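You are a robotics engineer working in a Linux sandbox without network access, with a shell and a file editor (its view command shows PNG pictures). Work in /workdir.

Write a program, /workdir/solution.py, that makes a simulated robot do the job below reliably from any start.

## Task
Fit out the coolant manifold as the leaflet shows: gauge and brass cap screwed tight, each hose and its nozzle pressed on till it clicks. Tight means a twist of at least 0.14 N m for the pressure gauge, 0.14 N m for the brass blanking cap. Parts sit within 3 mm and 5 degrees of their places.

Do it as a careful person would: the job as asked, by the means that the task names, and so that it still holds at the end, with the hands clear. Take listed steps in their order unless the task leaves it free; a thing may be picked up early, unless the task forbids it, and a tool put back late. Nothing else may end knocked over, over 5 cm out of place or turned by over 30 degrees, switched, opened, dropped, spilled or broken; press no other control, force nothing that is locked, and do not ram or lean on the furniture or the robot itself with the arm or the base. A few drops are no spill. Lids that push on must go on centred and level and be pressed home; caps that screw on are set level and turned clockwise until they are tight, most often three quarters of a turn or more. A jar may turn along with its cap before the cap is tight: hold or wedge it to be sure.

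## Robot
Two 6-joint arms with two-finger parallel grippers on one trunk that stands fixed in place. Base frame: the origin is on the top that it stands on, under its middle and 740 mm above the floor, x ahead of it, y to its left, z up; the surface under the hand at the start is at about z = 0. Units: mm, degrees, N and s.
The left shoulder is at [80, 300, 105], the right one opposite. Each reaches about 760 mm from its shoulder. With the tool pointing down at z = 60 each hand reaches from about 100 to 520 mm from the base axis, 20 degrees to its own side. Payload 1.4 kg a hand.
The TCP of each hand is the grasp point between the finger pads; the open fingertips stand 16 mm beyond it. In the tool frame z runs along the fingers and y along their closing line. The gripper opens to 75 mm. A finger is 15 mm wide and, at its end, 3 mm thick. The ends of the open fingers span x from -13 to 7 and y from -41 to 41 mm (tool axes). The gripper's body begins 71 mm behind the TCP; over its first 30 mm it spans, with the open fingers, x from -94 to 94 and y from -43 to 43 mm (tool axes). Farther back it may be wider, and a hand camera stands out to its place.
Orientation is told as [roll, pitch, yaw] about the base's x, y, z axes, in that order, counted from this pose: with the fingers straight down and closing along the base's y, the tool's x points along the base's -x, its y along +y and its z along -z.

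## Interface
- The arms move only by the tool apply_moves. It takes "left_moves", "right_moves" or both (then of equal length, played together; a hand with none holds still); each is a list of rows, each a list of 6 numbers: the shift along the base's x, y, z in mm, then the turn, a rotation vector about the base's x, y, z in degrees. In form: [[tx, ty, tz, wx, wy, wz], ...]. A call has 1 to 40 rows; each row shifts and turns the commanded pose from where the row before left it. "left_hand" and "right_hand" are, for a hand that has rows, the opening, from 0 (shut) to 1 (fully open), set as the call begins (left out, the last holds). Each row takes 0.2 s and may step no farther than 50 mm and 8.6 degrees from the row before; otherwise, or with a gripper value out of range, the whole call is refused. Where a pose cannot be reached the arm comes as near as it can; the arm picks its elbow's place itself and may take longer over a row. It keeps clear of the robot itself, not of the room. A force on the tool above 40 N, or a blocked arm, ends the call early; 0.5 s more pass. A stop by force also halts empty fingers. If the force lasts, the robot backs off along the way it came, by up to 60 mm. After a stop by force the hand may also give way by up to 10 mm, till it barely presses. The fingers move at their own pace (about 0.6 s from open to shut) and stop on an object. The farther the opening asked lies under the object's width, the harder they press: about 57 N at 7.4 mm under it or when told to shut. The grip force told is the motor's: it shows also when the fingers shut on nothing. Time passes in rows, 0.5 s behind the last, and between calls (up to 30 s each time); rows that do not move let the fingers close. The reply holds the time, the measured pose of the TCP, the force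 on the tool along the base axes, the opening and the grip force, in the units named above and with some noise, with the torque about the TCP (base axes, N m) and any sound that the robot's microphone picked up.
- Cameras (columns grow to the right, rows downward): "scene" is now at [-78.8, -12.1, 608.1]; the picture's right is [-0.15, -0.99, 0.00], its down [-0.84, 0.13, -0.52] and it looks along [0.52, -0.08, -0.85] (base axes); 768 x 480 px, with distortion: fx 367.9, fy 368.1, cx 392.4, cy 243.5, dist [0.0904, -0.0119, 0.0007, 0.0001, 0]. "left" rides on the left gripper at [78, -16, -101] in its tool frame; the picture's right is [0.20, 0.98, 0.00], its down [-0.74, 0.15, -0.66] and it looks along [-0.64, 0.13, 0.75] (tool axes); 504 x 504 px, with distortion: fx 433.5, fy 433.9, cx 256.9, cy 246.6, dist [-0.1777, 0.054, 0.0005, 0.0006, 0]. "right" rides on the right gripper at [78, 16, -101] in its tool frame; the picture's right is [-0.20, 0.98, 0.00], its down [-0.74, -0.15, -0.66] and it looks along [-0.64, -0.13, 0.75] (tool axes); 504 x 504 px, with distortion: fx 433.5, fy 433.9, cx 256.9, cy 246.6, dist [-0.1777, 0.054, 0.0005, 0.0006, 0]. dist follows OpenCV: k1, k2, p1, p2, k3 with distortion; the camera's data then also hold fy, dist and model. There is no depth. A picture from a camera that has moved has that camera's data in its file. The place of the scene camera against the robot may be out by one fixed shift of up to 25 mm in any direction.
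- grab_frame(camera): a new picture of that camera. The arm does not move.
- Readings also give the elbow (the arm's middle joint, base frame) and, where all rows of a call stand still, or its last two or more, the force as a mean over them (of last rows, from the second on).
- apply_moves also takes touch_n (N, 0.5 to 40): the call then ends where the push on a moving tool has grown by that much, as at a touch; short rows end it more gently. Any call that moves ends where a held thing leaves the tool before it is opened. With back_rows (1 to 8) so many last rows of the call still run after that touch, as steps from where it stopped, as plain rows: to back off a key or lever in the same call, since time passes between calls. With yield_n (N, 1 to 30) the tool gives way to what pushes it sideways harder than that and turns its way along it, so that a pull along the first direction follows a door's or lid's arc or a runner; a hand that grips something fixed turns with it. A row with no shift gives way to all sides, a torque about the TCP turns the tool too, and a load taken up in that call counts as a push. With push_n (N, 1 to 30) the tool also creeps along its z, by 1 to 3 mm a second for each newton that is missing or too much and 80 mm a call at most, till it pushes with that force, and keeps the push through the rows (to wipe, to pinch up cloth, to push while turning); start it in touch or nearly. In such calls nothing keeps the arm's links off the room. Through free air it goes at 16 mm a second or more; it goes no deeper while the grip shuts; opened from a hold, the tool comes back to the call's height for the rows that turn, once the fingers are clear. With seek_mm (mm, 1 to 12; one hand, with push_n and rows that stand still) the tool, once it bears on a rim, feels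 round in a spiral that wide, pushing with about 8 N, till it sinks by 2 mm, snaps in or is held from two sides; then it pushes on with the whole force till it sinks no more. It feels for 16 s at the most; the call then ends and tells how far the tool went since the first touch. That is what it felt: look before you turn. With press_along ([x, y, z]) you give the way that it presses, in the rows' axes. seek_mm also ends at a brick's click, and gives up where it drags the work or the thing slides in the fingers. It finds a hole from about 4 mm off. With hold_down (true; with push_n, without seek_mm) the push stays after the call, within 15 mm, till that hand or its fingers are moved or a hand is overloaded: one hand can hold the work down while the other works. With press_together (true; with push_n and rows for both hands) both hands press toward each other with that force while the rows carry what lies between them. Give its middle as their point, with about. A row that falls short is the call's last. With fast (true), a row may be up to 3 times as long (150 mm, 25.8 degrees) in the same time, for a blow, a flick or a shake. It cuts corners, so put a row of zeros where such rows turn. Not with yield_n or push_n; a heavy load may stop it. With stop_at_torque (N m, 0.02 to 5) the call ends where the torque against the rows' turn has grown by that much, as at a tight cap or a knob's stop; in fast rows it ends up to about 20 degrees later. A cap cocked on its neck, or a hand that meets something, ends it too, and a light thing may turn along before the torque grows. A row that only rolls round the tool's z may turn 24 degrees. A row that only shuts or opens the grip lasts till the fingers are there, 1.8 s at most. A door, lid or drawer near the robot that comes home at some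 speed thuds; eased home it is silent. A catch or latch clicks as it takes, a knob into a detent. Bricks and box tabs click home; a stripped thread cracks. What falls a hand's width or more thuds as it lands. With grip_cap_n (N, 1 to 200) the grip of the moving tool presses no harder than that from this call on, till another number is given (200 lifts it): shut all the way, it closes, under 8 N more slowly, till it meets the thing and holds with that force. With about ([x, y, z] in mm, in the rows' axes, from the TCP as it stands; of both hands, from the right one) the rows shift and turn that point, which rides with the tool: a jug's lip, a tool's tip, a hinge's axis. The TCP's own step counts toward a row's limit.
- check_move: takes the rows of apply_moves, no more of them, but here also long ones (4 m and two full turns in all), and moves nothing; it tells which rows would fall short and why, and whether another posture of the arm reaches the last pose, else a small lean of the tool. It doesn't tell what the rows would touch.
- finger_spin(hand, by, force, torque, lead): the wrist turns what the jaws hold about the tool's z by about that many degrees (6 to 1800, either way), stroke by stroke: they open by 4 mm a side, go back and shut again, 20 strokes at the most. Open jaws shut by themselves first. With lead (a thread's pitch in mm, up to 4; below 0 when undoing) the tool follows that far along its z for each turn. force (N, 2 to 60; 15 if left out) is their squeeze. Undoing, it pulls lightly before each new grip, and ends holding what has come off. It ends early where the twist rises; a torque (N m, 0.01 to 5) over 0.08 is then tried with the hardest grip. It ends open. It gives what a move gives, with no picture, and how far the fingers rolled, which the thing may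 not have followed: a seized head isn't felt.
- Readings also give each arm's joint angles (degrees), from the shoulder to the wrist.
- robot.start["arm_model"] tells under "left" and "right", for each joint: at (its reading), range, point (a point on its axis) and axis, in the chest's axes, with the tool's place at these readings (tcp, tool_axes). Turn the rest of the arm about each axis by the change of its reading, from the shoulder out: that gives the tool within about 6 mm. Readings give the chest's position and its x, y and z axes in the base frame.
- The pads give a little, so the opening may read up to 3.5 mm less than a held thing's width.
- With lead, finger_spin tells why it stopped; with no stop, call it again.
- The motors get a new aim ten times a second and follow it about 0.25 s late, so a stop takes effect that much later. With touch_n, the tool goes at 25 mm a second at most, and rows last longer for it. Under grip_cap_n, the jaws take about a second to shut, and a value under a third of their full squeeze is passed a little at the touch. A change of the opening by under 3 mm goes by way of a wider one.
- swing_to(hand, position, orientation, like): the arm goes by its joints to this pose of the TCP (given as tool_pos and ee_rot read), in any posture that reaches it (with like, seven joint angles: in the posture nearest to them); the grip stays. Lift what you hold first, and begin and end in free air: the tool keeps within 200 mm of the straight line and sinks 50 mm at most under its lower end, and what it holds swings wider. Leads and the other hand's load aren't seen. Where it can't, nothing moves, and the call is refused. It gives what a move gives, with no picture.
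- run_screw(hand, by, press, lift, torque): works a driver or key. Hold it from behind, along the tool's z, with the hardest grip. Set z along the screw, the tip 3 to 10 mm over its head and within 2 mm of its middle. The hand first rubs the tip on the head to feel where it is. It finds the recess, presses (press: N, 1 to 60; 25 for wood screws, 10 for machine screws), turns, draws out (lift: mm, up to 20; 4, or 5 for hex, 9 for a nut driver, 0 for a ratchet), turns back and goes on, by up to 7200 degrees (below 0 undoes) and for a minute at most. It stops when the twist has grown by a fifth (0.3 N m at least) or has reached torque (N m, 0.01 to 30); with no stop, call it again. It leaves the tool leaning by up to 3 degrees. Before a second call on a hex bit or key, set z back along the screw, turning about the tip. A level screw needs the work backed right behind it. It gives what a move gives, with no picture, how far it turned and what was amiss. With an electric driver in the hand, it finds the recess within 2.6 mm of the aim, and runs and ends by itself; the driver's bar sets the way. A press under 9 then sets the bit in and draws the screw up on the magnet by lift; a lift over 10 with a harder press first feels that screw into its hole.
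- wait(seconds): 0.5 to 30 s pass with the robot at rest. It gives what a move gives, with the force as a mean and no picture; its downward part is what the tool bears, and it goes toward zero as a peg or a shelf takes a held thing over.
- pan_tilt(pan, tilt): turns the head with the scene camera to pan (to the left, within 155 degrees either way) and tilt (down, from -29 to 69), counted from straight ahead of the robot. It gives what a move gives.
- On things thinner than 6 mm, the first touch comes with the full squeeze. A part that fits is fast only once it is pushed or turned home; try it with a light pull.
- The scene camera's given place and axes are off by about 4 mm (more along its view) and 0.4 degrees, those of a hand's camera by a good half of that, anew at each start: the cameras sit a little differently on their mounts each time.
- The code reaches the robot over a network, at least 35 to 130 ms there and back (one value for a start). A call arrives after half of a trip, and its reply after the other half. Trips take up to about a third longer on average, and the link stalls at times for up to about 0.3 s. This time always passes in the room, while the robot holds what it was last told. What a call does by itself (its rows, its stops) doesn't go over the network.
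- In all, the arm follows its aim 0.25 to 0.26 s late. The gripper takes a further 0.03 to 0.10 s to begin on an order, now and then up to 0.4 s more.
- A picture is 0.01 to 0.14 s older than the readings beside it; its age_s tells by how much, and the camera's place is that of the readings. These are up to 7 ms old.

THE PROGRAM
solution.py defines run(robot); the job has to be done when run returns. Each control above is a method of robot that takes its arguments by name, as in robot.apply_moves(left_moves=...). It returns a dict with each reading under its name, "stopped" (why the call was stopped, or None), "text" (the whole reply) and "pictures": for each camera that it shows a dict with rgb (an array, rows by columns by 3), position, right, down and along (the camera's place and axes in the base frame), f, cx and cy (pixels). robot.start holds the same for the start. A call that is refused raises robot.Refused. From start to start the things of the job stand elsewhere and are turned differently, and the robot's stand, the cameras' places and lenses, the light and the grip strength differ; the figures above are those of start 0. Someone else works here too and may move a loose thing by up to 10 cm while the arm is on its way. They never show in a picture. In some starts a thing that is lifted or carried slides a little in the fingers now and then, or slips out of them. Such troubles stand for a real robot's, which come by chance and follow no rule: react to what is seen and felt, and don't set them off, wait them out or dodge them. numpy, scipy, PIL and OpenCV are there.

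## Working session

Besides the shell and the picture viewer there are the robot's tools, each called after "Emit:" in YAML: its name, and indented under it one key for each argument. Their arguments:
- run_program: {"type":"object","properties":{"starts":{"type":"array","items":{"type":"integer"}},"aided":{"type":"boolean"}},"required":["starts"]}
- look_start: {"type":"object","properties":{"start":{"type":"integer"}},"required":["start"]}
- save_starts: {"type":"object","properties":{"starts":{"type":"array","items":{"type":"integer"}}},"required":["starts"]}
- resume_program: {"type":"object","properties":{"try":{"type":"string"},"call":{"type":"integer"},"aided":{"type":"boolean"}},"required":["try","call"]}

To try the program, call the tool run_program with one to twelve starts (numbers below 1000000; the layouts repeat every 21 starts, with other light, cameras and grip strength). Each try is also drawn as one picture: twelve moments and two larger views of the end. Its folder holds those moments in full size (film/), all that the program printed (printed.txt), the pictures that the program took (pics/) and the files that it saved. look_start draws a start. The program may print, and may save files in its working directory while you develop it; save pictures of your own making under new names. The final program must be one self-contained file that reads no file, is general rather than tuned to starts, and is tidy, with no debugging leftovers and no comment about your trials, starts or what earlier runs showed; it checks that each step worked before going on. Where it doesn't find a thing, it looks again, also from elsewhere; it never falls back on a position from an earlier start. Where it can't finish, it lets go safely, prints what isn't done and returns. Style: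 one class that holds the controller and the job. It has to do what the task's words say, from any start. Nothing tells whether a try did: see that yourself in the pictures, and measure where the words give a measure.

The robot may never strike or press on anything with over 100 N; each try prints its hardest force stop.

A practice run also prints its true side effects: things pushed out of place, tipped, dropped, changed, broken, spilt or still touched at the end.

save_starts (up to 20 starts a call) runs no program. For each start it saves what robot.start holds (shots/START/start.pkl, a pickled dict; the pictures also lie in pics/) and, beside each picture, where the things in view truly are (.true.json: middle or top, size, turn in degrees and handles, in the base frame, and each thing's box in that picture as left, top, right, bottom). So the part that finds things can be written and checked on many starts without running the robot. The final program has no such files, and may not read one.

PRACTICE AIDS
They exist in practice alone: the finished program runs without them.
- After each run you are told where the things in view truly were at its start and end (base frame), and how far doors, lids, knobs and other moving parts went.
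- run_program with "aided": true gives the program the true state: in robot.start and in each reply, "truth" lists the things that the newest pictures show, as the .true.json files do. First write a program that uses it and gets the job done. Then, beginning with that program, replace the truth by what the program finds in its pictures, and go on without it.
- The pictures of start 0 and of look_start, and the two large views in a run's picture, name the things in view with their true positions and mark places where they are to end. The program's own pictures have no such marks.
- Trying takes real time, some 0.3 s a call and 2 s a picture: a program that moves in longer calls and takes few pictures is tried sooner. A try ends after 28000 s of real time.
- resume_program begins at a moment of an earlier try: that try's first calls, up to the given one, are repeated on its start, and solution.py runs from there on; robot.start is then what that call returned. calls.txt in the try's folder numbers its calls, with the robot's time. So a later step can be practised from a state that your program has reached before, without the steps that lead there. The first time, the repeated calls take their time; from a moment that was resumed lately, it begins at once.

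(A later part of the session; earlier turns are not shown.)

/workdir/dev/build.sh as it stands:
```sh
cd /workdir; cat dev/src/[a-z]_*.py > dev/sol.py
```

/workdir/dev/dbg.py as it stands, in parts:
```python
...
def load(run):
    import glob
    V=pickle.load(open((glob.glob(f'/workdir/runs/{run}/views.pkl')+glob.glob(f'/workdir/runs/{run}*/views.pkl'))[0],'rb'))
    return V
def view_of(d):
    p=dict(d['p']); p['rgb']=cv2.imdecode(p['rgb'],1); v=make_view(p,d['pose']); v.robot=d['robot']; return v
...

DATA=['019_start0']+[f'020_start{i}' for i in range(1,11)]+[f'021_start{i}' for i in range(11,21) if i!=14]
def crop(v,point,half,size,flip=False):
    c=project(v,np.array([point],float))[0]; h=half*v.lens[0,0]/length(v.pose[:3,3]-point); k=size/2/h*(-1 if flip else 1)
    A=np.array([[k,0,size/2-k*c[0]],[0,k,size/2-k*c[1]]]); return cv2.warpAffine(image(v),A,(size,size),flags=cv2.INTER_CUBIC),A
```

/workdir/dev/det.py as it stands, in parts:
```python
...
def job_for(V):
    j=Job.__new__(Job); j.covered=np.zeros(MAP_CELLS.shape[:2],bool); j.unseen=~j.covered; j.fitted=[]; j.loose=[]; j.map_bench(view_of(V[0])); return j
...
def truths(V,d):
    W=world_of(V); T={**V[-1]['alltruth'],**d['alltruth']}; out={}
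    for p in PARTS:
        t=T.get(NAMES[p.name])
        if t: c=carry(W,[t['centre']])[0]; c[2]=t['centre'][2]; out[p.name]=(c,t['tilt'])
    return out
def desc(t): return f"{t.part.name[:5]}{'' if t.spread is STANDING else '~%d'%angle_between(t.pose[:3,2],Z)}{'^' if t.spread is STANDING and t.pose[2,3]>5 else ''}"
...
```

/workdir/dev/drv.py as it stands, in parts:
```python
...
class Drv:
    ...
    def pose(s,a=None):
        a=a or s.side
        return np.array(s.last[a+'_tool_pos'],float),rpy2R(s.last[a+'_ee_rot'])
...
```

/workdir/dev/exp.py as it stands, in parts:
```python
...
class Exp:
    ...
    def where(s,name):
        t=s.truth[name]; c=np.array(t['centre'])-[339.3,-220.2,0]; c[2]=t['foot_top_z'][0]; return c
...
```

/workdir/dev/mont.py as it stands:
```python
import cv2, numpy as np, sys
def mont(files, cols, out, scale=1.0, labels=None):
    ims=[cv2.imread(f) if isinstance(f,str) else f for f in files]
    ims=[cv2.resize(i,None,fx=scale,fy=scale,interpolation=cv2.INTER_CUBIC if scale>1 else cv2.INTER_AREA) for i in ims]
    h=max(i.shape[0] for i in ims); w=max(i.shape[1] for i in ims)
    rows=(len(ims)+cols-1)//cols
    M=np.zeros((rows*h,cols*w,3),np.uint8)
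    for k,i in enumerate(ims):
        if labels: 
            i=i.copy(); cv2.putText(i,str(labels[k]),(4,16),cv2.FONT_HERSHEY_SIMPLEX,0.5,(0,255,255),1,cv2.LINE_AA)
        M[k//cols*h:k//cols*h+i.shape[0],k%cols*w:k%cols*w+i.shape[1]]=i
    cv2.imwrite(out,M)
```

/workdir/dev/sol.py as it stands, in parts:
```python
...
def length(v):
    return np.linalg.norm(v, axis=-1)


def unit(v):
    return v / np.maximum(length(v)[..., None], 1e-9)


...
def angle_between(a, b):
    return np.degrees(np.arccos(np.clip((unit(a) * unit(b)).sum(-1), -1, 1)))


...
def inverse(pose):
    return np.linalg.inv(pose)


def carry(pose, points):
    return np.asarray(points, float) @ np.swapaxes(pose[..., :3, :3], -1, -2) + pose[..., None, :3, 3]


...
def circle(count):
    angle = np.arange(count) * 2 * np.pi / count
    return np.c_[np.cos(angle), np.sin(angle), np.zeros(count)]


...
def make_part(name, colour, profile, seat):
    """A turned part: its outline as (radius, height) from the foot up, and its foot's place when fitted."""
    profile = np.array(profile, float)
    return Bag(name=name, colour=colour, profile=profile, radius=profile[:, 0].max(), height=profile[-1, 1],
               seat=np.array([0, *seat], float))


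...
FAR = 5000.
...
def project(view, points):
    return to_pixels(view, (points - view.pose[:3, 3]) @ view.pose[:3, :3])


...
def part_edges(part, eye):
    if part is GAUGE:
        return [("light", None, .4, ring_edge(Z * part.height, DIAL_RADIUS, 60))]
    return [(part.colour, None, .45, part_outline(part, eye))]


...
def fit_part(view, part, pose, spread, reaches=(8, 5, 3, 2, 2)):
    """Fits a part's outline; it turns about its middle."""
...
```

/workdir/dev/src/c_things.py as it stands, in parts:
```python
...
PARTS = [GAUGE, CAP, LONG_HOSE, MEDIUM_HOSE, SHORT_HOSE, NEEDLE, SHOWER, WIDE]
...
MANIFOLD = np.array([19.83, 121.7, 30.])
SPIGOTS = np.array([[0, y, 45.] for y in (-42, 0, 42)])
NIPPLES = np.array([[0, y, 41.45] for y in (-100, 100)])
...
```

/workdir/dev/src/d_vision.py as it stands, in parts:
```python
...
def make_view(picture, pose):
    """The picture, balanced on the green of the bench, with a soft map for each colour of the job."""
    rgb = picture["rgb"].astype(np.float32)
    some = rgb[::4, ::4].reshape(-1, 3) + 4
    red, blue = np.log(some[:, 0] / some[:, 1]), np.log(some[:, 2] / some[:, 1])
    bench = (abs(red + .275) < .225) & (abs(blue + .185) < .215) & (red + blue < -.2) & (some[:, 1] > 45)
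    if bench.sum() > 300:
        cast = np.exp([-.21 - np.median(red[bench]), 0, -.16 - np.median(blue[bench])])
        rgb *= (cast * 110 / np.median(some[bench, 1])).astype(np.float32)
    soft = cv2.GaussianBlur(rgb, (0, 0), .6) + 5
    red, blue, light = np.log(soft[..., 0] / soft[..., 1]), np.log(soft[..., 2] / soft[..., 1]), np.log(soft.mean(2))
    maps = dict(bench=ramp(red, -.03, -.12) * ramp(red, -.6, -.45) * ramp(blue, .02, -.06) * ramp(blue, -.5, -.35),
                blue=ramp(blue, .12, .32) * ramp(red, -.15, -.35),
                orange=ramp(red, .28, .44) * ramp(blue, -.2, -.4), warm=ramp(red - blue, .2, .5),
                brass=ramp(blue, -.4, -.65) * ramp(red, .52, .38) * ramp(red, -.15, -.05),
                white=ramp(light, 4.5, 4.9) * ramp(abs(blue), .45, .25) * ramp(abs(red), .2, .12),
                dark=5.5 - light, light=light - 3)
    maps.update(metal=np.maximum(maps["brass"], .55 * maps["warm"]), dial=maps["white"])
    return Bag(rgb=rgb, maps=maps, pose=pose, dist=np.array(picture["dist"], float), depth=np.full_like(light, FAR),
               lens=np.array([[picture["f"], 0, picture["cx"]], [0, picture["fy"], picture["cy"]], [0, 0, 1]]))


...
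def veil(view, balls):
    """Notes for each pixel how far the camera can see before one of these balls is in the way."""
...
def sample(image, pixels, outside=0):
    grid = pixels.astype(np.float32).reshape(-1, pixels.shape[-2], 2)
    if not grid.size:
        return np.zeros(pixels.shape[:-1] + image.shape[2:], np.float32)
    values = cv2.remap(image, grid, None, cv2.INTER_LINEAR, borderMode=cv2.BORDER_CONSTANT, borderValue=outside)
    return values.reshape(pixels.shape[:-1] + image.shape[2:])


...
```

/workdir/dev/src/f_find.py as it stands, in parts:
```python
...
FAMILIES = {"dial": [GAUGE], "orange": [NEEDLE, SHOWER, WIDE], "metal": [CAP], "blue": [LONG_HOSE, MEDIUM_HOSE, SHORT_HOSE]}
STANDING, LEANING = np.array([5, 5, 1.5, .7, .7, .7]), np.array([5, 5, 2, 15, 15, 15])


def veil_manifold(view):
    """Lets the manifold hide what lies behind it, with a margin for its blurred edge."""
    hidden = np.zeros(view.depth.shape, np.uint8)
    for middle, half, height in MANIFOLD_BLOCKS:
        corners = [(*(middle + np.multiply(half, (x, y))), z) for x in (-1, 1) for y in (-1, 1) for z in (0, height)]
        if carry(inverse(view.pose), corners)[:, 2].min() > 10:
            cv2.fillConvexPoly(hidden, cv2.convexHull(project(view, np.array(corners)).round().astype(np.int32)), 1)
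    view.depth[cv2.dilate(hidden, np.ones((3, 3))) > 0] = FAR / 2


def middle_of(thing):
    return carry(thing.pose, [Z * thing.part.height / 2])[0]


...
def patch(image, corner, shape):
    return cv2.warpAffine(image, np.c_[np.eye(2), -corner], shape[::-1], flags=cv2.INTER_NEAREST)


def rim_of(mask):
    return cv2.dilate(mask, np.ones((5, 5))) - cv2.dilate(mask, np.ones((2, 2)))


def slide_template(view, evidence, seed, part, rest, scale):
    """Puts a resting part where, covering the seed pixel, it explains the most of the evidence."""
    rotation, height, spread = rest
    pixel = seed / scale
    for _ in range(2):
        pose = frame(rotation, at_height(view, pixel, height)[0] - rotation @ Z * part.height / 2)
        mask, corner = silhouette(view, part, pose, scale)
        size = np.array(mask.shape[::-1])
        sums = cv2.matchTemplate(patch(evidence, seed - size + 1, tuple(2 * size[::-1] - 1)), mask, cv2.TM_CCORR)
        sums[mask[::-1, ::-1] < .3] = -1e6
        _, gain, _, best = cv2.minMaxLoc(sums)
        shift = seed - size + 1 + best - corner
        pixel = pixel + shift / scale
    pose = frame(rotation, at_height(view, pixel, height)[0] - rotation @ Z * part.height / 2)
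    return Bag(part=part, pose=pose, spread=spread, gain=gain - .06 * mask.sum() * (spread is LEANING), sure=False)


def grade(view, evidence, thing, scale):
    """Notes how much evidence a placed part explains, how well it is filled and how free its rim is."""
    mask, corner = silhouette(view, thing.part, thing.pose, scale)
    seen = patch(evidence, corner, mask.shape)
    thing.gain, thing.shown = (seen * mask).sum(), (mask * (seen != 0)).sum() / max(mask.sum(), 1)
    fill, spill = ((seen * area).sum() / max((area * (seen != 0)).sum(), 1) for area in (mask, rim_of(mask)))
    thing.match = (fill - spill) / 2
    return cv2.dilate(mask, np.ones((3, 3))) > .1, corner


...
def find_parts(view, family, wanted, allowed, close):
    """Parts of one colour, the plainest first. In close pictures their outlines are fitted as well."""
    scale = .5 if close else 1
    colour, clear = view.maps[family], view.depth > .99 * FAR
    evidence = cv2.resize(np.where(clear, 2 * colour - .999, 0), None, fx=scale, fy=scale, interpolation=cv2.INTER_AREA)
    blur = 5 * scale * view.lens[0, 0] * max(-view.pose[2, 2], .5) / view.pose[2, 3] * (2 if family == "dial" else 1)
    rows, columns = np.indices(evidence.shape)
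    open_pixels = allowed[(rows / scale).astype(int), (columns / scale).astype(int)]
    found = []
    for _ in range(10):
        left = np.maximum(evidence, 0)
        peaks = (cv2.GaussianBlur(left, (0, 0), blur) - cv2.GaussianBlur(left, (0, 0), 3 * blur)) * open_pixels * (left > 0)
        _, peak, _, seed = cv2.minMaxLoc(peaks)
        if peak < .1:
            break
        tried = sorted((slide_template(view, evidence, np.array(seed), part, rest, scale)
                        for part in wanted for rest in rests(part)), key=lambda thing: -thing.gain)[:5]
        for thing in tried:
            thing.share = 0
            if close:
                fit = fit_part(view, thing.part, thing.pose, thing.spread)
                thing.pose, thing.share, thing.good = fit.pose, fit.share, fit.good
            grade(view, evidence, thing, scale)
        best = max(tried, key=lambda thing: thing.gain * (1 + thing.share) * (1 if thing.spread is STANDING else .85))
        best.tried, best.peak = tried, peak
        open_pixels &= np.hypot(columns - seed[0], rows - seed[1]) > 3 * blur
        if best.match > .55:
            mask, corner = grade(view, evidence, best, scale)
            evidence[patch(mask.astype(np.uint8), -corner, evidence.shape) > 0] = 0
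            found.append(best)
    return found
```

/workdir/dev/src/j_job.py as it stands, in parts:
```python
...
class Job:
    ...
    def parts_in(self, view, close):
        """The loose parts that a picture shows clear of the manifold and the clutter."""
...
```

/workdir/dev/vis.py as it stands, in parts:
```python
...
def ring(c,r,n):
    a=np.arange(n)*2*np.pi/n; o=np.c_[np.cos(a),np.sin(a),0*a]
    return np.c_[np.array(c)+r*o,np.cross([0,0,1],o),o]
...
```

View /workdir/tmp/a.png

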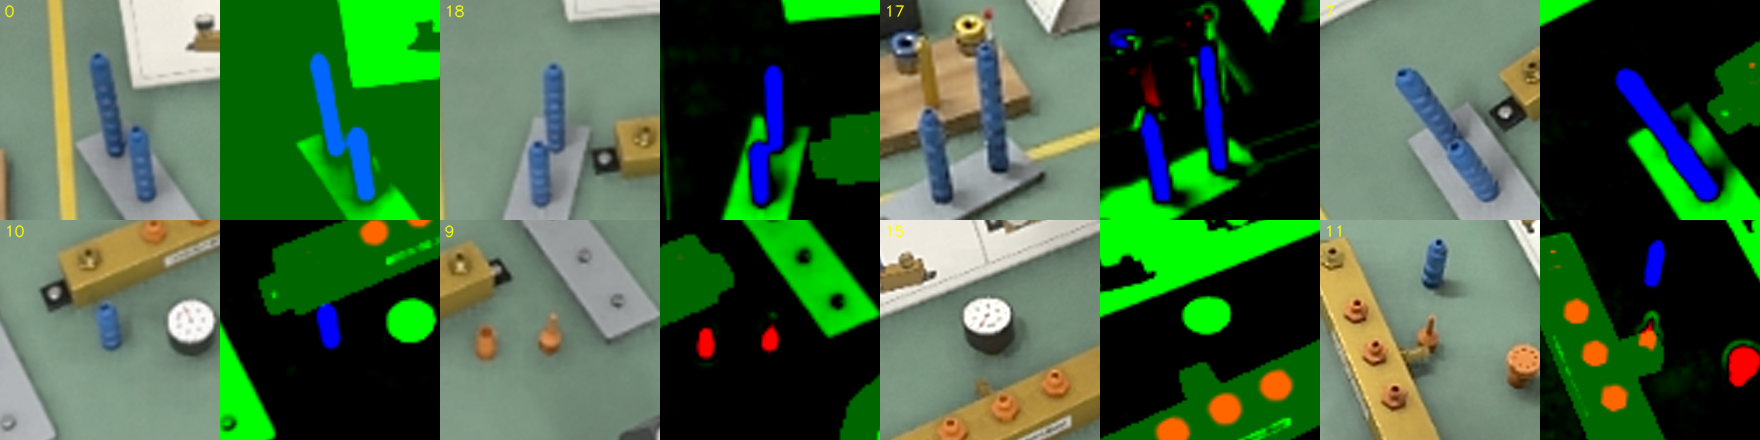

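```bash
cd /workdir; python3 - <<'EOF'
p='/workdir/dev/src/f_find.py'; s=open(p).read()
a=s.index("def veil_manifold"); b=s.index("def middle_of")
s=s[:a]+'''def manifold_mask(view, blocks):
    """The pixels that these blocks of the manifold take up, with a margin for their blurred edge."""
    mask = np.zeros(view.depth.shape, np.uint8)
    for middle, half, height in blocks:
        corners = np.array([(*(middle + np.multiply(half, (x, y))), z) for x in (-1, 1) for y in (-1, 1) for z in (0, height)])
        if carry(inverse(view.pose), corners)[:, 2].min() > 10:
            cv2.fillConvexPoly(mask, cv2.convexHull(project(view, corners).round().astype(np.int32)), 1)
    return cv2.dilate(mask, np.ones((3, 3))) > 0


def evidence_for(view, family):
    """From 1 where the family's colour shows to -1 where it does not; near 0 where that tells nothing."""
    colour = np.minimum(2.5 * cv2.GaussianBlur(view.maps[family], (0, 0), .6) - 1, 1)
    behind = manifold_mask(view, MANIFOLD_BLOCKS)
    alike = {"blue": False, "orange": manifold_mask(view, SPIGOT_BLOCKS)}.get(family, behind)
    return np.where((view.depth < FAR) | alike | behind & (colour < 0), HIDDEN, colour).astype(np.float32)


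'''+s[b:]
s=s.replace("STANDING, LEANING =","HIDDEN = -.125\nSTANDING, LEANING =")
s=s.replace('''gain=gain - .06 * mask.sum() * (spread is LEANING), sure=False)''','''gain=gain * (1 if spread is STANDING else .9), sure=False)''')
s=s.replace('''    seen = patch(evidence, corner, mask.shape)
    thing.gain, thing.shown = (seen * mask).sum(), (mask * (seen != 0)).sum() / max(mask.sum(), 1)
    fill, spill = ((seen * area).sum() / max((area * (seen != 0)).sum(), 1) for area in (mask, rim_of(mask)))
''','''    seen = patch(evidence, corner, mask.shape)
    shown = (seen != 0) & (seen != HIDDEN)
    thing.gain, thing.shown = (seen * mask).sum(), (mask * shown).sum() / max(mask.sum(), 1)
    fill, spill = ((seen * area * shown).sum() / max((area * shown).sum(), 1) for area in (mask, rim_of(mask)))
''')
s=s.replace('''    colour, clear = view.maps[family], view.depth > .99 * FAR
    evidence = cv2.resize(np.where(clear, 2 * colour - .999, 0), None, fx=scale, fy=scale, interpolation=cv2.INTER_AREA)
''','''    evidence = cv2.resize(evidence_for(view, family), None, fx=scale, fy=scale, interpolation=cv2.INTER_AREA)
''')
s=s.replace('''        left = np.maximum(evidence, 0)
        peaks = (cv2.GaussianBlur(left, (0, 0), blur) - cv2.GaussianBlur(left, (0, 0), 3 * blur)) * open_pixels * (left > 0)
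''','''        left = np.maximum(evidence, 0) * open_pixels
        peaks = (cv2.GaussianBlur(left, (0, 0), blur) - cv2.GaussianBlur(left, (0, 0), 3 * blur)) * untried * (left > 0)
''')
s=s.replace("    found = []\n    for _ in range(10):","    found, untried = [], np.ones_like(open_pixels)\n    for _ in range(10):")
s=s.replace("        open_pixels &= np.hypot","        untried &= np.hypot")
s=s.replace("evidence.shape) > 0] = 0","evidence.shape) > 0] = HIDDEN")
s=s.replace("(1 if thing.spread is STANDING else .85))","(1 if thing.spread is STANDING else .85 if close else .7))")
s=s.replace("if peak < .1:","if peak < .08:")
open(p,'w').write(s)
p='/workdir/dev/src/j_job.py'; s=open(p).read()
s=s.replace("        veil_manifold(view)\n","")
open(p,'w').write(s)
p='/workdir/dev/src/c_things.py'; s=open(p).read()
s=s[:s.index("MANIFOLD_BLOCKS")]+'''SPIGOT_BLOCKS = [(spigot[:2], (10, 10), spigot[2]) for spigot in SPIGOTS]
MANIFOLD_BLOCKS = [((0, 0), MANIFOLD[:2], 30), ((0, 0), (12, 140), 8), ((33, 0), (15, 7), 22), *SPIGOT_BLOCKS,
                   *((nipple[:2], (7, 7), nipple[2]) for nipple in NIPPLES)]
'''
open(p,'w').write(s)
p='/workdir/dev/dbg.py'; s=open(p).read()
s=s.replace("DATA=['019_start0']+[","DATA=[")
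open(p,'w').write(s)
EOF
sh dev/build.sh; cd dev; sed -i 's/if d>10/if d>17/' det.py; python3 det.py
cat > det2.py <<'EOF'
from det import *
from multiprocessing import Pool
def one(r):
    V=load(r); j=job_for(V); out=[]
    for k,d in enumerate(V):
        if not d.get('tag'): continue
        v=view_of(d); t0=time.time(); F=j.parts_in(v,True); tr=truths(V,d); dt=time.time()-t0; hit=False
        for t in F:
            e,n=min((length(middle_of(t)-c),n) for n,(c,_) in tr.items()); ok=e<30 and n==t.part.name and (tr[n][1]>15)==(angle_between(t.pose[:3,2],Z)>15) and abs(tr[n][0][2]-middle_of(t)[2])<5
            if n==d['tag'] and e<30: hit=True
            out.append(dict(r=r,k=k,ok=ok,tag=n==d['tag'] and e<30,n=n if e<45 else '-',d=desc(t),e=e,dz=middle_of(t)[2]-tr[n][0][2],match=t.match,share=t.share,good=t.good,shown=t.shown,dist=length(middle_of(t)-v.pose[:3,3]),dt=dt,pose=t.pose,part=t.part.name))
        if not hit: out.append(dict(r=r,k=k,miss=d['tag']))
    return out
if __name__=='__main__':
    cv2.setNumThreads(1)
    O=sum(Pool(2).map(one,DATA),[]); pickle.dump(O,open('/workdir/tmp/det2.pkl','wb'))
    print('MISS',[(o['r'][9:],o['k'],o['miss'][:5]) for o in O if 'miss' in o]); O=[o for o in O if 'miss' not in o]
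    print('time',np.mean([o['dt'] for o in O]))
    for p in PARTS:
        G=[o for o in O if o['ok'] and o['tag'] and o['part']==p.name]
        print(p.name,len(G),*[f"{k} {np.percentile([o[k] for o in G],[0,10,50,100]).round(2).tolist()}" for k in ('match','share','shown','dz')])
    for o in O:
        if not o['ok'] and (o['tag'] or o['share']>.55): print('BAD',o['r'][9:],o['k'],'T' if o['tag'] else '',o['n'][:5],o['d'],*[f'{k} {o[k]:.2f}' for k in ('e','match','share','shown','good','dist')])
EOF
OMP_NUM_THREADS=1 python3 det2.py
```

```text
1 2.5s  press^:0.8 brass:0.8 long :0.8 mediu:0.7 short:0.8 needl:0.6 showe:0.8 wide :0.8 | 
2 2.3s  press^:0.8 brass:0.8 long :0.8 mediu:0.8 short:0.8 MISS:needl showe:0.8 MISS:wide  | 
3 2.6s  press^:0.9 brass:0.8 long :0.6 short!=mediu:0.8(26) short:0.8 needl:0.6 showe:0.8 wide :0.7 | short~89:0.8[ 98. 174.]
4 3.5s  press^:0.8 brass:0.8 long :0.8 mediu:0.8 short:0.7 needl:0.7 showe:0.8 needl!=wide :0.8 | mediu^:0.8[-557. -260.]
5 2.7s  press^:0.8 brass:0.8 MISS:long  long ^!=mediu:0.7(21) short:0.7 needl:0.6 showe:0.8 wide :0.7 | short:0.8[143. 187.] short:0.8[ 40. 186.]
6 2.1s  press^:0.8 brass:0.8 long :0.8 mediu:0.8 short:0.8 MISS:needl showe:0.8 wide :0.7 | brass~89:0.6[220. 276.]
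7 2.3s  press^:0.8 brass~89:0.7 long ^:0.7 short!=mediu:0.8(26) short:0.9 needl:0.6 showe:0.8 wide :0.7 | 
8 2.8s  press^:0.8 brass:0.8 long ^:0.7(22) short!=mediu:0.9(26) short:0.8 needl:0.7 showe:0.8 wide :0.8 | brass^:0.6[ 93. 408.]
9 2.1s  press^:0.9 brass:0.7 long :0.8 mediu:0.8 short:0.8 needl:0.6 wide ^!=showe:0.8 needl!=wide :0.6 | press:0.6[-763. -277.] brass^:0.6[ 93. 406.]
10 2.1s  press^:0.8 brass:0.7 MISS:long  long ^!=mediu:0.7(26) short:0.8 needl:0.6 showe:0.8 needl!=wide :0.7 | short:0.8[ 26. 210.]
11 2.6s  press^:0.6 brass:0.8 long :0.7(18) mediu:0.8 short:0.7 wide !=needl:0.8 showe:0.8 needl!=wide :0.8 | 
12 2.2s  press^:0.9 MISS:brass long ^:0.7 short!=mediu:0.9(26) short:0.8 needl:0.6 showe:0.8 wide :0.8 | 
13 2.8s  press^:0.9 brass:0.8 long :0.8 mediu:0.9 short:0.9 wide ^!=needl:0.7(24) showe:0.8 wide :0.8 | 
15 2.4s  press^:0.9 brass:0.8 long :0.7 mediu:0.9 short:0.8 needl:0.7 showe:0.8 wide :0.8 | 
16 2.2s  press^:0.9 brass:0.8 long :0.8 mediu:0.9 short:0.8 needl:0.6 showe:0.8 wide :0.8 | 
17 2.9s  press^:0.8 brass:0.8 long :0.7 mediu:0.7 short:0.7 MISS:needl wide ^!=showe:0.7 needl!=wide :0.6 | brass:0.6[ 89. 441.]
18 1.9s  press^:0.9 brass:0.8 long :0.7 mediu:0.8 short:0.8 needl:0.6 showe:0.8 wide :0.7 | 
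19 2.8s  press^:0.9 brass:0.8 long ^:0.7 mediu:0.8 short~89:0.9 needl:0.6 showe:0.8 wide :0.8 | 
20 2.2s  press^:0.8 brass:0.8 long :0.7 mediu:0.8 short:0.9 needl:0.7 showe:0.8 wide :0.8 | 
MISS [('15', 12, 'long '), ('20', 8, 'press')]
time 1.5003405920321982
pressure gauge 30 match [0.58, 0.69, 0.84, 0.88] share [0.15, 1.0, 1.0, 1.0] shown [0.78, 0.98, 1.0, 1.0] dz [-0.99, -0.16, 0.69, 1.09]
brass blanking cap 37 match [0.67, 0.84, 0.89, 0.92] share [0.52, 0.75, 0.91, 0.98] shown [0.43, 0.99, 1.0, 1.0] dz [-0.98, -0.78, -0.2, 1.95]
long hose 35 match [0.67, 0.77, 0.89, 0.93] share [0.7, 0.82, 0.95, 1.0] shown [0.43, 0.92, 1.0, 1.0] dz [-4.61, -3.9, -0.43, 2.24]
medium hose 31 match [0.65, 0.7, 0.9, 0.93] share [0.72, 0.78, 0.94, 0.99] shown [0.89, 0.99, 1.0, 1.0] dz [-4.53, -2.86, -0.09, 1.56]
short hose 38 match [0.84, 0.87, 0.89, 0.92] share [0.82, 0.88, 0.92, 0.99] shown [0.97, 0.99, 1.0, 1.0] dz [-2.28, -1.66, -0.46, 0.86]
needle nozzle 33 match [0.76, 0.81, 0.86, 0.9] share [0.73, 0.88, 0.98, 1.0] shown [0.93, 1.0, 1.0, 1.0] dz [-1.75, -1.0, -0.42, 0.95]
shower nozzle 38 match [0.89, 0.9, 0.91, 0.93] share [0.95, 0.98, 1.0, 1.0] shown [1.0, 1.0, 1.0, 1.0] dz [-1.93, -1.26, -0.42, 0.59]
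wide nozzle 29 match [0.85, 0.87, 0.89, 0.92] share [0.72, 0.76, 0.85, 1.0] shown [1.0, 1.0, 1.0, 1.0] dz [-2.05, -1.64, -0.86, 1.53]
BAD 1 7  wide  brass e 7.98 match 0.65 share 0.71 shown 0.14 good 12.00 dist 324.18
BAD 1 7  long  mediu e 33.59 match 0.82 share 0.71 shown 1.00 good 130.00 dist 440.79
BAD 1 9  wide  needl e 6.09 match 0.76 share 1.00 shown 0.16 good 16.00 dist 235.17
BAD 1 9  wide  brass~76 e 6.35 match 0.66 share 1.00 shown 0.09 good 10.00 dist 239.34
BAD 1 14 T mediu long ^ e 16.11 match 0.71 share 0.63 shown 1.00 good 123.00 dist 205.44
BAD 1 15  mediu mediu e 14.41 match 0.75 share 0.68 shown 1.00 good 126.00 dist 364.86
BAD 1 18  - brass~26 e 118.08 match 0.77 share 0.78 shown 0.51 good 21.00 dist 285.10
BAD 1 21  mediu press e 33.77 match 0.82 share 0.83 shown 0.03 good 5.00 dist 233.53
BAD 2 13  - short~78 e 62.75 match 0.68 share 0.91 shown 0.69 good 58.00 dist 317.94
BAD 2 14  - short~95 e 61.22 match 0.65 share 0.77 shown 0.75 good 47.00 dist 324.03
BAD 2 15  needl brass~27 e 9.46 match 0.64 share 0.75 shown 0.40 good 18.00 dist 296.95
BAD 2 16  mediu mediu e 14.70 match 0.80 share 1.00 shown 0.09 good 25.00 dist 247.46
BAD 2 18  wide  needl~79 e 20.94 match 0.80 share 0.60 shown 1.00 good 52.00 dist 298.60
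BAD 2 18  - brass~40 e 94.27 match 0.66 share 0.59 shown 0.07 good 10.00 dist 217.08
BAD 3 8  needl needl~90 e 17.67 match 0.57 share 1.00 shown 0.47 good 22.00 dist 298.79
BAD 3 8  wide  brass~89 e 3.03 match 0.56 share 0.69 shown 1.00 good 40.00 dist 416.72
BAD 3 11  mediu mediu e 9.20 match 0.91 share 0.94 shown 1.00 good 145.00 dist 291.08
BAD 3 16  - short~88 e 50.18 match 0.78 share 0.76 shown 1.00 good 74.00 dist 394.26
BAD 3 19  mediu short e 24.93 match 0.87 share 1.00 shown 0.25 good 30.00 dist 256.34
BAD 3 20  wide  needl~94 e 12.65 match 0.83 share 0.71 shown 1.00 good 58.00 dist 307.78
BAD 3 20  mediu long  e 27.48 match 0.91 share 0.81 shown 0.14 good 22.00 dist 192.15
BAD 4 7 T press press^ e 8.84 match 0.86 share 1.00 shown 1.00 good 60.00 dist 247.07
BAD 4 8 T press press^ e 8.06 match 0.94 share 1.00 shown 1.00 good 60.00 dist 224.30
BAD 4 10  - brass~21 e 127.15 match 0.78 share 0.67 shown 0.36 good 16.00 dist 263.70
BAD 4 10  short short^ e 14.14 match 0.82 share 1.00 shown 0.03 good 13.00 dist 132.23
BAD 4 11  mediu mediu e 7.10 match 0.91 share 0.76 shown 0.89 good 111.00 dist 227.95
BAD 4 12  press press^ e 14.88 match 0.87 share 1.00 shown 1.00 good 60.00 dist 370.26
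BAD 4 12  short mediu e 14.21 match 0.85 share 1.00 shown 0.20 good 34.00 dist 276.35
BAD 4 12  mediu mediu e 9.94 match 0.84 share 0.66 shown 0.79 good 96.00 dist 219.54
BAD 4 13  short long ^ e 39.14 match 0.67 share 1.00 shown 0.03 good 15.00 dist 243.01
BAD 4 14  short short^ e 13.55 match 0.76 share 0.93 shown 0.26 good 28.00 dist 261.81
BAD 4 15  - brass~31 e 134.66 match 0.65 share 0.55 shown 1.00 good 32.00 dist 341.55
BAD 4 15  - short~78 e 48.05 match 0.67 share 0.67 shown 1.00 good 68.00 dist 346.88
BAD 4 16  long  short e 39.63 match 0.81 share 0.77 shown 1.00 good 96.00 dist 316.40
BAD 4 17  - needl~82 e 87.41 match 0.63 share 0.61 shown 0.07 good 23.00 dist 263.97
BAD 4 17  long  mediu e 31.22 match 0.81 share 0.84 shown 0.87 good 118.00 dist 438.05
BAD 4 18  brass brass~87 e 6.65 match 0.71 share 1.00 shown 0.10 good 10.00 dist 324.40
BAD 4 18  mediu mediu e 20.10 match 0.81 share 0.75 shown 1.00 good 143.00 dist 416.73
BAD 5 7 T press press^ e 8.27 match 0.86 share 1.00 shown 1.00 good 60.00 dist 268.43
BAD 5 9  wide  showe^ e 39.06 match 0.81 share 0.74 shown 0.16 good 14.00 dist 434.97
BAD 5 10  mediu short^ e 14.94 match 0.82 share 0.74 shown 1.00 good 101.00 dist 387.28
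BAD 5 11  mediu long ^ e 15.08 match 0.72 share 0.60 shown 1.00 good 109.00 dist 224.12
BAD 5 12  - press~95 e 147.97 match 0.72 share 0.88 shown 0.47 good 21.00 dist 401.76
BAD 5 13 T mediu long ^ e 16.77 match 0.79 share 0.67 shown 1.00 good 140.00 dist 220.79
BAD 5 14 T mediu long ^ e 15.19 match 0.75 share 0.70 shown 1.00 good 141.00 dist 231.04
BAD 5 14  long  long  e 13.14 match 0.89 share 0.60 shown 0.33 good 128.00 dist 287.14
BAD 5 16  - press~88 e 49.01 match 0.85 share 0.92 shown 0.07 good 11.00 dist 161.93
BAD 5 16  - press~93 e 129.49 match 0.67 share 0.56 shown 0.75 good 14.00 dist 247.68
BAD 5 17  long  short^ e 27.55 match 0.79 share 0.85 shown 0.73 good 51.00 dist 306.91
BAD 5 18  - brass~28 e 117.45 match 0.66 share 0.56 shown 0.93 good 23.00 dist 271.08
BAD 5 19  - press~69 e 53.54 match 0.65 share 0.57 shown 0.55 good 16.00 dist 365.90
BAD 5 19  wide  brass~82 e 5.03 match 0.55 share 1.00 shown 0.17 good 15.00 dist 298.72
BAD 5 21  - brass~30 e 88.91 match 0.65 share 0.71 shown 0.07 good 5.00 dist 412.13
BAD 5 21  long  short^ e 28.52 match 0.77 share 0.78 shown 1.00 good 100.00 dist 362.25
BAD 5 21  mediu long ^ e 14.68 match 0.89 share 1.00 shown 0.51 good 114.00 dist 320.14
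BAD 5 22  - brass~34 e 58.71 match 0.70 share 1.00 shown 0.09 good 9.00 dist 386.77
BAD 5 22  mediu mediu e 17.59 match 0.82 share 1.00 shown 0.07 good 22.00 dist 292.23
BAD 6 8  - press~89 e 269.63 match 0.78 share 0.75 shown 0.38 good 18.00 dist 415.72
BAD 6 11  - press~92 e 76.36 match 0.70 share 0.62 shown 0.50 good 16.00 dist 403.52
BAD 6 16  showe brass^ e 3.75 match 0.64 share 1.00 shown 0.25 good 15.00 dist 187.69
BAD 6 17  - press~67 e 205.29 match 0.75 share 0.65 shown 0.91 good 26.00 dist 399.66
BAD 6 17  mediu short e 30.39 match 0.81 share 0.70 shown 1.00 good 91.00 dist 402.82
BAD 6 20  short press e 31.87 match 0.58 share 0.57 shown 0.30 good 12.00 dist 362.77
BAD 7 7 T press press^ e 6.43 match 0.85 share 1.00 shown 1.00 good 60.00 dist 220.00
BAD 7 8 T press press^ e 6.37 match 0.87 share 0.98 shown 1.00 good 59.00 dist 210.43
BAD 7 9  short mediu~91 e 39.65 match 0.61 share 1.00 shown 0.02 good 13.00 dist 380.45
BAD 7 11  - wide ~94 e 89.54 match 0.75 share 1.00 shown 0.05 good 11.00 dist 245.16
BAD 7 12  - press^ e 172.14 match 0.88 share 0.83 shown 0.11 good 10.00 dist 299.83
BAD 7 12  - brass~113 e 73.81 match 0.73 share 0.80 shown 0.72 good 24.00 dist 225.58
BAD 7 12  - brass~86 e 79.15 match 0.97 share 0.64 shown 0.46 good 18.00 dist 225.14
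BAD 7 14  long  short^ e 27.19 match 0.76 share 0.81 shown 0.92 good 77.00 dist 243.27
BAD 7 18  - press~88 e 78.22 match 0.72 share 0.61 shown 0.25 good 11.00 dist 160.48
BAD 7 21  - press~89 e 95.39 match 0.68 share 0.90 shown 0.06 good 9.00 dist 178.48
BAD 7 22  - press^ e 57.07 match 0.65 share 0.56 shown 0.15 good 9.00 dist 296.44
BAD 8 10  - press~77 e 102.86 match 0.65 share 0.64 shown 0.41 good 16.00 dist 361.63
BAD 8 10  showe brass^ e 4.31 match 0.56 share 0.80 shown 0.63 good 24.00 dist 155.78
BAD 8 10  - brass~31 e 61.67 match 0.59 share 0.56 shown 0.02 good 5.00 dist 218.18
BAD 8 12  - brass~84 e 125.68 match 0.62 share 0.85 shown 0.53 good 23.00 dist 255.94
BAD 8 16  wide  brass~95 e 3.13 match 0.58 share 0.55 shown 0.79 good 31.00 dist 346.87
BAD 8 21  needl needl~79 e 20.33 match 0.80 share 0.76 shown 0.54 good 66.00 dist 384.23
BAD 8 21 T wide  brass~94 e 2.69 match 0.58 share 0.48 shown 0.92 good 28.00 dist 276.86
BAD 8 22 T wide  brass~96 e 3.25 match 0.58 share 0.36 shown 0.97 good 20.00 dist 218.88
BAD 8 22  showe brass^ e 4.45 match 0.60 share 0.74 shown 0.67 good 23.00 dist 171.17
BAD 9 7  brass press~94 e 21.25 match 0.70 share 0.76 shown 0.48 good 22.00 dist 194.83
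BAD 9 8  short mediu e 14.50 match 0.75 share 1.00 shown 0.09 good 26.00 dist 260.24
BAD 9 10  press press~106 e 42.31 match 0.58 share 0.94 shown 0.75 good 31.00 dist 287.77
BAD 9 18  - press~105 e 193.14 match 0.70 share 0.63 shown 0.48 good 17.00 dist 405.80
BAD 9 20  - brass~94 e 94.67 match 0.56 share 0.57 shown 0.01 good 4.00 dist 167.04
BAD 10 7  - press~90 e 62.74 match 0.76 share 0.62 shown 0.49 good 8.00 dist 197.72
BAD 10 9  wide  brass~93 e 5.73 match 0.56 share 0.62 shown 1.00 good 36.00 dist 421.19
BAD 10 13  - short~87 e 256.69 match 0.55 share 1.00 shown 0.03 good 6.00 dist 420.51
BAD 11 7 T press press^ e 6.79 match 0.92 share 1.00 shown 1.00 good 60.00 dist 225.63
BAD 11 11  mediu mediu e 8.89 match 0.78 share 0.81 shown 1.00 good 116.00 dist 249.69
BAD 11 11 T long  long  e 7.92 match 0.90 share 0.90 shown 0.95 good 177.00 dist 271.37
BAD 11 12  mediu mediu e 8.28 match 0.91 share 0.80 shown 1.00 good 108.00 dist 215.31
BAD 11 13 T mediu mediu e 6.67 match 0.91 share 0.92 shown 1.00 good 141.00 dist 236.32
BAD 11 14  - press~98 e 97.96 match 0.61 share 0.59 shown 0.89 good 22.00 dist 355.29
BAD 11 14 T mediu mediu e 6.72 match 0.91 share 0.99 shown 1.00 good 154.00 dist 238.06
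BAD 11 15  - brass~24 e 117.65 match 0.63 share 0.77 shown 0.92 good 30.00 dist 381.97
BAD 11 15  long  long  e 13.53 match 0.87 share 1.00 shown 0.49 good 100.00 dist 315.38
BAD 11 17  - brass~25 e 115.27 match 0.71 share 0.56 shown 0.81 good 20.00 dist 307.44
BAD 11 18 T needl needl~90 e 23.84 match 0.66 share 0.03 shown 0.07 good 3.00 dist 222.63
BAD 11 18  - brass~24 e 118.57 match 0.73 share 0.79 shown 0.54 good 22.00 dist 299.88
BAD 11 20  short mediu~89 e 36.57 match 0.78 share 0.64 shown 1.00 good 86.00 dist 326.35
BAD 11 20  - short~66 e 81.96 match 0.75 share 0.65 shown 1.00 good 71.00 dist 483.27
BAD 12 8 T brass needl~88 e 8.91 match 0.62 share 0.26 shown 0.48 good 25.00 dist 242.23
BAD 12 9  wide  wide  e 13.94 match 0.85 share 0.92 shown 1.00 good 66.00 dist 278.42
BAD 12 15  needl needl^ e 17.77 match 0.84 share 1.00 shown 0.26 good 20.00 dist 318.03
BAD 12 15  needl brass~84 e 10.11 match 0.61 share 1.00 shown 0.21 good 16.00 dist 337.17
BAD 12 16  - brass~19 e 95.07 match 0.63 share 0.76 shown 0.56 good 19.00 dist 344.28
BAD 12 20 T wide  wide  e 13.05 match 0.91 share 0.71 shown 1.00 good 55.00 dist 259.94
BAD 12 21 T wide  wide  e 11.93 match 0.91 share 0.77 shown 1.00 good 60.00 dist 223.65
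BAD 13 7  wide  wide  e 9.91 match 0.88 share 0.82 shown 1.00 good 66.00 dist 244.10
BAD 13 7  - brass~39 e 88.75 match 0.65 share 0.60 shown 1.00 good 35.00 dist 427.87
BAD 13 9  long  short e 43.24 match 0.76 share 0.75 shown 1.00 good 98.00 dist 436.12
BAD 13 13  long  short e 38.72 match 0.79 share 0.74 shown 1.00 good 84.00 dist 281.22
BAD 13 14  long  mediu^ e 14.47 match 0.72 share 0.94 shown 0.87 good 103.00 dist 245.62
BAD 13 15  wide  needl e 6.22 match 0.85 share 1.00 shown 0.25 good 19.00 dist 249.48
BAD 13 15  needl needl e 14.68 match 0.74 share 0.72 shown 0.09 good 18.00 dist 216.33
BAD 13 15  wide  brass~93 e 13.63 match 0.61 share 1.00 shown 0.15 good 15.00 dist 255.83
BAD 13 15  - brass~34 e 81.60 match 0.63 share 0.57 shown 1.00 good 33.00 dist 348.15
BAD 13 17  wide  wide  e 13.24 match 0.88 share 0.96 shown 1.00 good 73.00 dist 325.70
BAD 13 17  - brass~22 e 81.04 match 0.74 share 0.80 shown 0.99 good 33.00 dist 393.84
BAD 13 18  wide  wide  e 14.76 match 0.63 share 0.87 shown 0.76 good 39.00 dist 277.36
BAD 13 21 T wide  wide  e 11.10 match 0.92 share 0.91 shown 1.00 good 73.00 dist 281.45
BAD 13 22 T wide  wide  e 10.98 match 0.94 share 0.95 shown 1.00 good 74.00 dist 231.22
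BAD 15 7 T press press^ e 9.21 match 0.85 share 1.00 shown 1.00 good 60.00 dist 248.73
BAD 15 13 T mediu mediu e 8.60 match 0.92 share 0.86 shown 0.93 good 132.00 dist 268.31
BAD 15 14  - press^ e 196.81 match 0.55 share 0.65 shown 0.35 good 15.00 dist 351.25
BAD 15 14 T mediu long ^ e 15.74 match 0.69 share 0.57 shown 1.00 good 116.00 dist 189.10
BAD 15 15  wide  press~82 e 38.89 match 0.78 share 0.62 shown 0.34 good 8.00 dist 247.02
BAD 15 19  press press^ e 18.70 match 0.67 share 0.79 shown 0.91 good 34.00 dist 302.98
BAD 16 7  brass brass~90 e 4.20 match 0.67 share 0.75 shown 0.03 good 3.00 dist 197.64
BAD 16 8  wide  wide ~72 e 21.73 match 0.87 share 0.84 shown 0.87 good 38.00 dist 390.31
BAD 16 14  needl needl~83 e 18.90 match 0.85 share 0.92 shown 1.00 good 80.00 dist 358.60
BAD 16 14  - short~92 e 60.71 match 0.55 share 0.67 shown 0.80 good 51.00 dist 311.72
BAD 16 15  - press~87 e 147.71 match 0.58 share 0.68 shown 0.32 good 15.00 dist 286.51
BAD 16 21  - press^ e 147.88 match 0.64 share 0.60 shown 0.18 good 9.00 dist 213.59
BAD 17 10  showe needl~89 e 29.73 match 0.73 share 1.00 shown 0.35 good 20.00 dist 295.95
BAD 17 10  showe brass~28 e 25.21 match 0.57 share 0.56 shown 0.22 good 10.00 dist 290.31
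BAD 17 11  needl needl^ e 16.57 match 0.83 share 0.97 shown 0.59 good 31.00 dist 347.97
BAD 17 11  needl brass~30 e 12.85 match 0.61 share 0.88 shown 0.42 good 21.00 dist 362.19
BAD 17 11 T long  long  e 7.19 match 0.92 share 0.85 shown 0.85 good 169.00 dist 280.46
BAD 17 12  mediu long ^ e 13.97 match 0.70 share 0.62 shown 1.00 good 116.00 dist 189.89
BAD 17 13  press press^ e 12.63 match 0.95 share 1.00 shown 0.03 good 5.00 dist 231.72
BAD 17 14  long  short^ e 28.08 match 0.78 share 0.77 shown 0.99 good 79.00 dist 246.65
BAD 17 16  - press~95 e 49.77 match 0.64 share 0.57 shown 0.11 good 8.00 dist 415.50
BAD 17 19  - press~104 e 220.05 match 0.76 share 0.63 shown 0.53 good 17.00 dist 404.09
BAD 17 19  short long  e 29.16 match 0.70 share 1.00 shown 0.06 good 20.00 dist 365.78
BAD 17 20  - press e 208.48 match 0.74 share 0.62 shown 0.19 good 10.00 dist 330.81
BAD 17 22 T wide  brass~93 e 7.98 match 0.55 share 0.34 shown 1.00 good 20.00 dist 206.25
BAD 18 7  - short~91 e 64.65 match 0.81 share 0.89 shown 0.35 good 31.00 dist 414.72
BAD 18 9  wide  wide ~99 e 8.48 match 0.83 share 0.66 shown 1.00 good 53.00 dist 265.55
BAD 18 9  showe brass~89 e 7.23 match 0.61 share 0.75 shown 0.47 good 18.00 dist 405.91
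BAD 18 16  mediu short e 24.67 match 0.78 share 0.58 shown 1.00 good 69.00 dist 286.66
BAD 18 17  long  short e 35.87 match 0.79 share 0.74 shown 1.00 good 90.00 dist 281.67
BAD 18 17  - short~93 e 139.40 match 0.82 share 0.67 shown 0.19 good 14.00 dist 394.21
BAD 18 20  - brass^ e 61.96 match 0.59 share 0.74 shown 0.32 good 17.00 dist 234.39
BAD 18 20  brass brass~89 e 5.60 match 0.77 share 1.00 shown 0.02 good 2.00 dist 199.13
BAD 18 21  showe wide ^ e 18.65 match 0.75 share 0.60 shown 0.76 good 25.00 dist 294.39
BAD 19 11  needl brass e 13.23 match 0.55 share 0.95 shown 0.30 good 19.00 dist 438.39
BAD 19 11  - brass~90 e 103.58 match 0.57 share 0.77 shown 0.58 good 17.00 dist 320.92
BAD 19 15  - brass e 134.83 match 0.64 share 1.00 shown 0.11 good 10.00 dist 274.53
BAD 19 22  wide  wide  e 15.16 match 0.89 share 0.96 shown 1.00 good 73.00 dist 336.93
BAD 19 23  wide  wide  e 16.00 match 0.90 share 0.96 shown 1.00 good 73.00 dist 329.68
BAD 19 25 T wide  wide  e 10.58 match 0.92 share 0.74 shown 1.00 good 59.00 dist 211.54
BAD 20 10  needl press e 29.94 match 0.74 share 0.68 shown 0.42 good 17.00 dist 361.41
BAD 20 13  - short~76 e 218.50 match 0.60 share 0.92 shown 0.23 good 36.00 dist 356.75
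BAD 20 14  - mediu~85 e 233.33 match 0.69 share 0.92 shown 0.07 good 23.00 dist 385.27
BAD 20 18  - brass~18 e 82.82 match 0.59 share 0.68 shown 0.64 good 19.00 dist 312.71
```

```bash
cd /workdir; sed -i 's/\.55 \* maps\["warm"\]/.42 * maps["warm"]/' dev/src/d_vision.py; sh dev/build.sh; cd dev; cat > t15.py <<'EOF'
from det import *
O=[o for o in pickle.load(open('/workdir/tmp/det2.pkl','rb')) if o.get('tag') and o['n']==o['part'] and '~' not in o['d']]
R={}; last=None
for o in O:
    if o['r']!=last: V=load(o['r']); last=o['r']
    d=V[o['k']]; v=view_of(d); veil(v,v.robot); p=next(p for p in PARTS if p.name==o['part']); z=truths(V,d)[p.name][0][2]-p.height/2
    f=fit_part(v,p,o['pose'],[20,20,10,.5,.5,.5],(5,3,2,2))
    eye=unit((v.pose[:3,3]-f.pose[:3,3])*[1,1,0]); ring=circle(24); ring=ring[ring@eye>-.2]
    g=sample(v.maps['bench'],project(v,o['pose'][:3,3]+ring*(p.radius+3))).mean()
    R.setdefault(p.name,[]).append((f.pose[2,3]-z,z>5,g,f.share,d['placed']))
for n,r in R.items():
    r=np.array(r,float); b=r[:,1]>0
    print(n,len(r),'dz',np.percentile(r[:,0],[0,10,50,90,100]),'placed',np.percentile(r[r[:,4]>0,0],[0,50,100]) if r[:,4].any() else '','green on bench',np.sort(r[~b,2])[:4].round(2).tolist(),'on board',np.sort(r[b,2])[-4:].round(2).tolist())
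EOF
python3 t15.py
```

```text
pressure gauge 37 dz [-1.9  0.   1.2  3.7  6.8] placed [-1.9  1.   3. ] green on bench [0.6, 0.69, 0.71, 0.71] on board []
brass blanking cap 33 dz [-1.6 -1.2 -0.2  1.7  4.3] placed [-1.6 -0.4  2.7] green on bench [0.46, 0.55, 1.0, 1.0] on board []
long hose 37 dz [-5.1 -2.4 -0.5  1.9  2.8] placed [-1.7 -1.1  0.3] green on bench [] on board [0.01, 0.02, 0.02, 0.02]
medium hose 34 dz [-4.3 -1.7 -0.   1.6  1.8] placed [-1.7 -0.8  1.2] green on bench [] on board [0.01, 0.02, 0.03, 0.03]
short hose 36 dz [-3.8 -2.8 -1.1  0.7  1.6] placed [-3.8 -1.2  1.6] green on bench [0.36, 0.54, 1.0, 1.0] on board []
needle nozzle 31 dz [-3.2 -1.8 -0.8  0.1  1.2] placed [-3.2 -0.8  1.2] green on bench [1.0, 1.0, 1.0, 1.0] on board []
shower nozzle 38 dz [-2.4 -1.9 -0.6  0.2  0.8] placed [-1.9 -0.7  0.2] green on bench [0.96, 0.99, 0.99, 0.99] on board []
wide nozzle 34 dz [-8.4 -6.7 -3.9  1.   2.8] placed [-5.5 -3.3  2.1] green on bench [0.59, 0.61, 0.95, 0.98] on board [0.0, 0.03, 0.29, 0.43]
```

```bash
cd /workdir/dev; cat > t16.py <<'EOF'
from det import *
def overlay(v,p,pose,half,size):
    im,A=crop(v,carry(pose,[Z*p.height/2])[0],half,size,True)
    for g in part_edges(p,carry(inverse(pose),[v.pose[:3,3]])[0]):
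        for q in project(v,carry(pose,g[3][:,:3]))@A[:,:2].T+A[:,2]: cv2.circle(im,(int(q[0]*8),int(q[1]*8)),9,(255,255,255),-1,cv2.LINE_AA,3)
    return im
if __name__=='__main__':
    O=[o for o in pickle.load(open('/workdir/tmp/det2.pkl','rb')) if o.get('tag') and o['ok']]; ims=[]
    for p,n in ((WIDE,4),(NEEDLE,1),(SHOWER,1)):
        k=0
        for o in O:
            if o['part']!=p.name or o['dist']>215: continue
            d=load(o['r'])[o['k']]; v=view_of(d); veil(v,v.robot); P=o['pose'].copy(); P[2,3]=0
            f=fit_part(v,p,P,[20,20,.1,.1,.1,.1]); ims.append(overlay(v,p,f.pose,24,290)); k+=1
            if k==n: break
    mont(ims,6,'/workdir/tmp/a.png')
EOF
python3 t16.py
```

```text
(no output)
```

View /workdir/tmp/a.png

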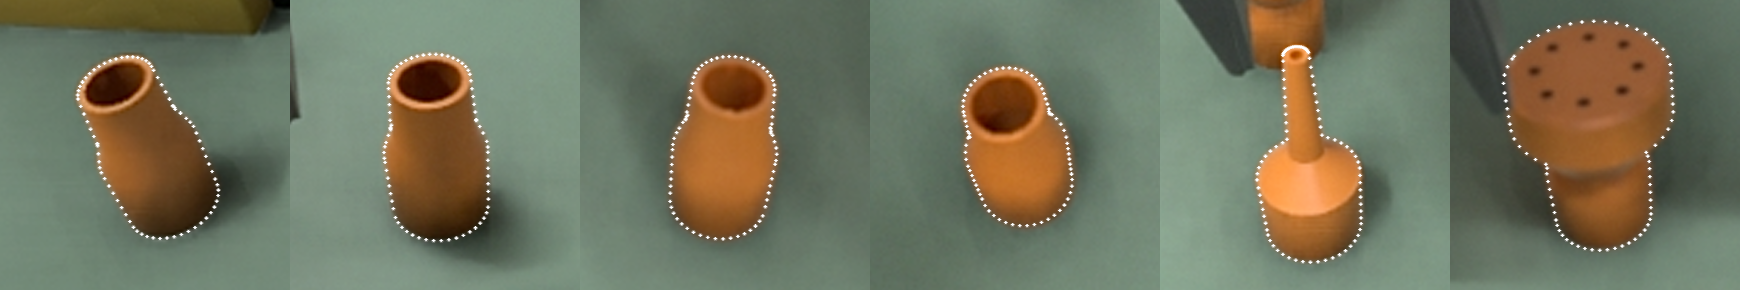

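```bash
cd /workdir/dev; cat > t17.py <<'EOF'
from det import *
O=[o for o in pickle.load(open('/workdir/tmp/det2.pkl','rb')) if o.get('tag') and o['n']==o['part']=='wide nozzle' and '~' not in o['d']]
D=[]
for o in O:
    V=load(o['r']); d=V[o['k']]; v=view_of(d); veil(v,v.robot); D.append((v,o['pose'],truths(V,d)['wide nozzle'][0][2]-14))
for prof in ([(8.1,0),(8.5,13),(6.95,18),(6.4,28)],[(8.1,0),(8.5,13),(6.95,18),(6.3,27),(5.6,27.7)],[(8.1,0),(8.5,13),(6.95,18),(6.3,26.5),(5.3,27.5)],[(8.1,0),(8.45,13),(6.9,18),(6.2,27),(5.2,28)],[(8.1,0),(8.45,13),(6.9,18),(6.2,27),(4.8,27.6)]):
    p=make_part('w','orange',prof,(0,0)); r=[]
    for v,P,z in D: f=fit_part(v,p,P,[20,20,10,.5,.5,.5],(5,3,2,2)); r.append((f.pose[2,3]-z,f.share))
    r=np.array(r); print(prof[-2:],np.percentile(r[:,0],[0,10,50,90,100]),np.percentile(r[:,1]*100,[0,10,50]))
EOF
python3 t17.py
```

```text
[(6.95, 18), (6.4, 28)] [-8.4 -6.7 -3.9  1.   2.8] [73.1 84.7 92.2]
[(6.3, 27), (5.6, 27.7)] [-5.1 -2.7 -1.2  4.6  5.6] [84.6 86.8 93. ]
[(6.3, 26.5), (5.3, 27.5)] [-3.9 -1.1  0.   5.5  6.9] [87.2 90.2 93.5]
[(6.2, 27), (5.2, 28)] [-4.4 -2.1 -0.6  5.2  6.5] [83.8 87.6 93.7]
[(6.2, 27), (4.8, 27.6)] [-4.5 -2.  -0.5  5.3  6.5] [84.2 89.2 93.2]
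```

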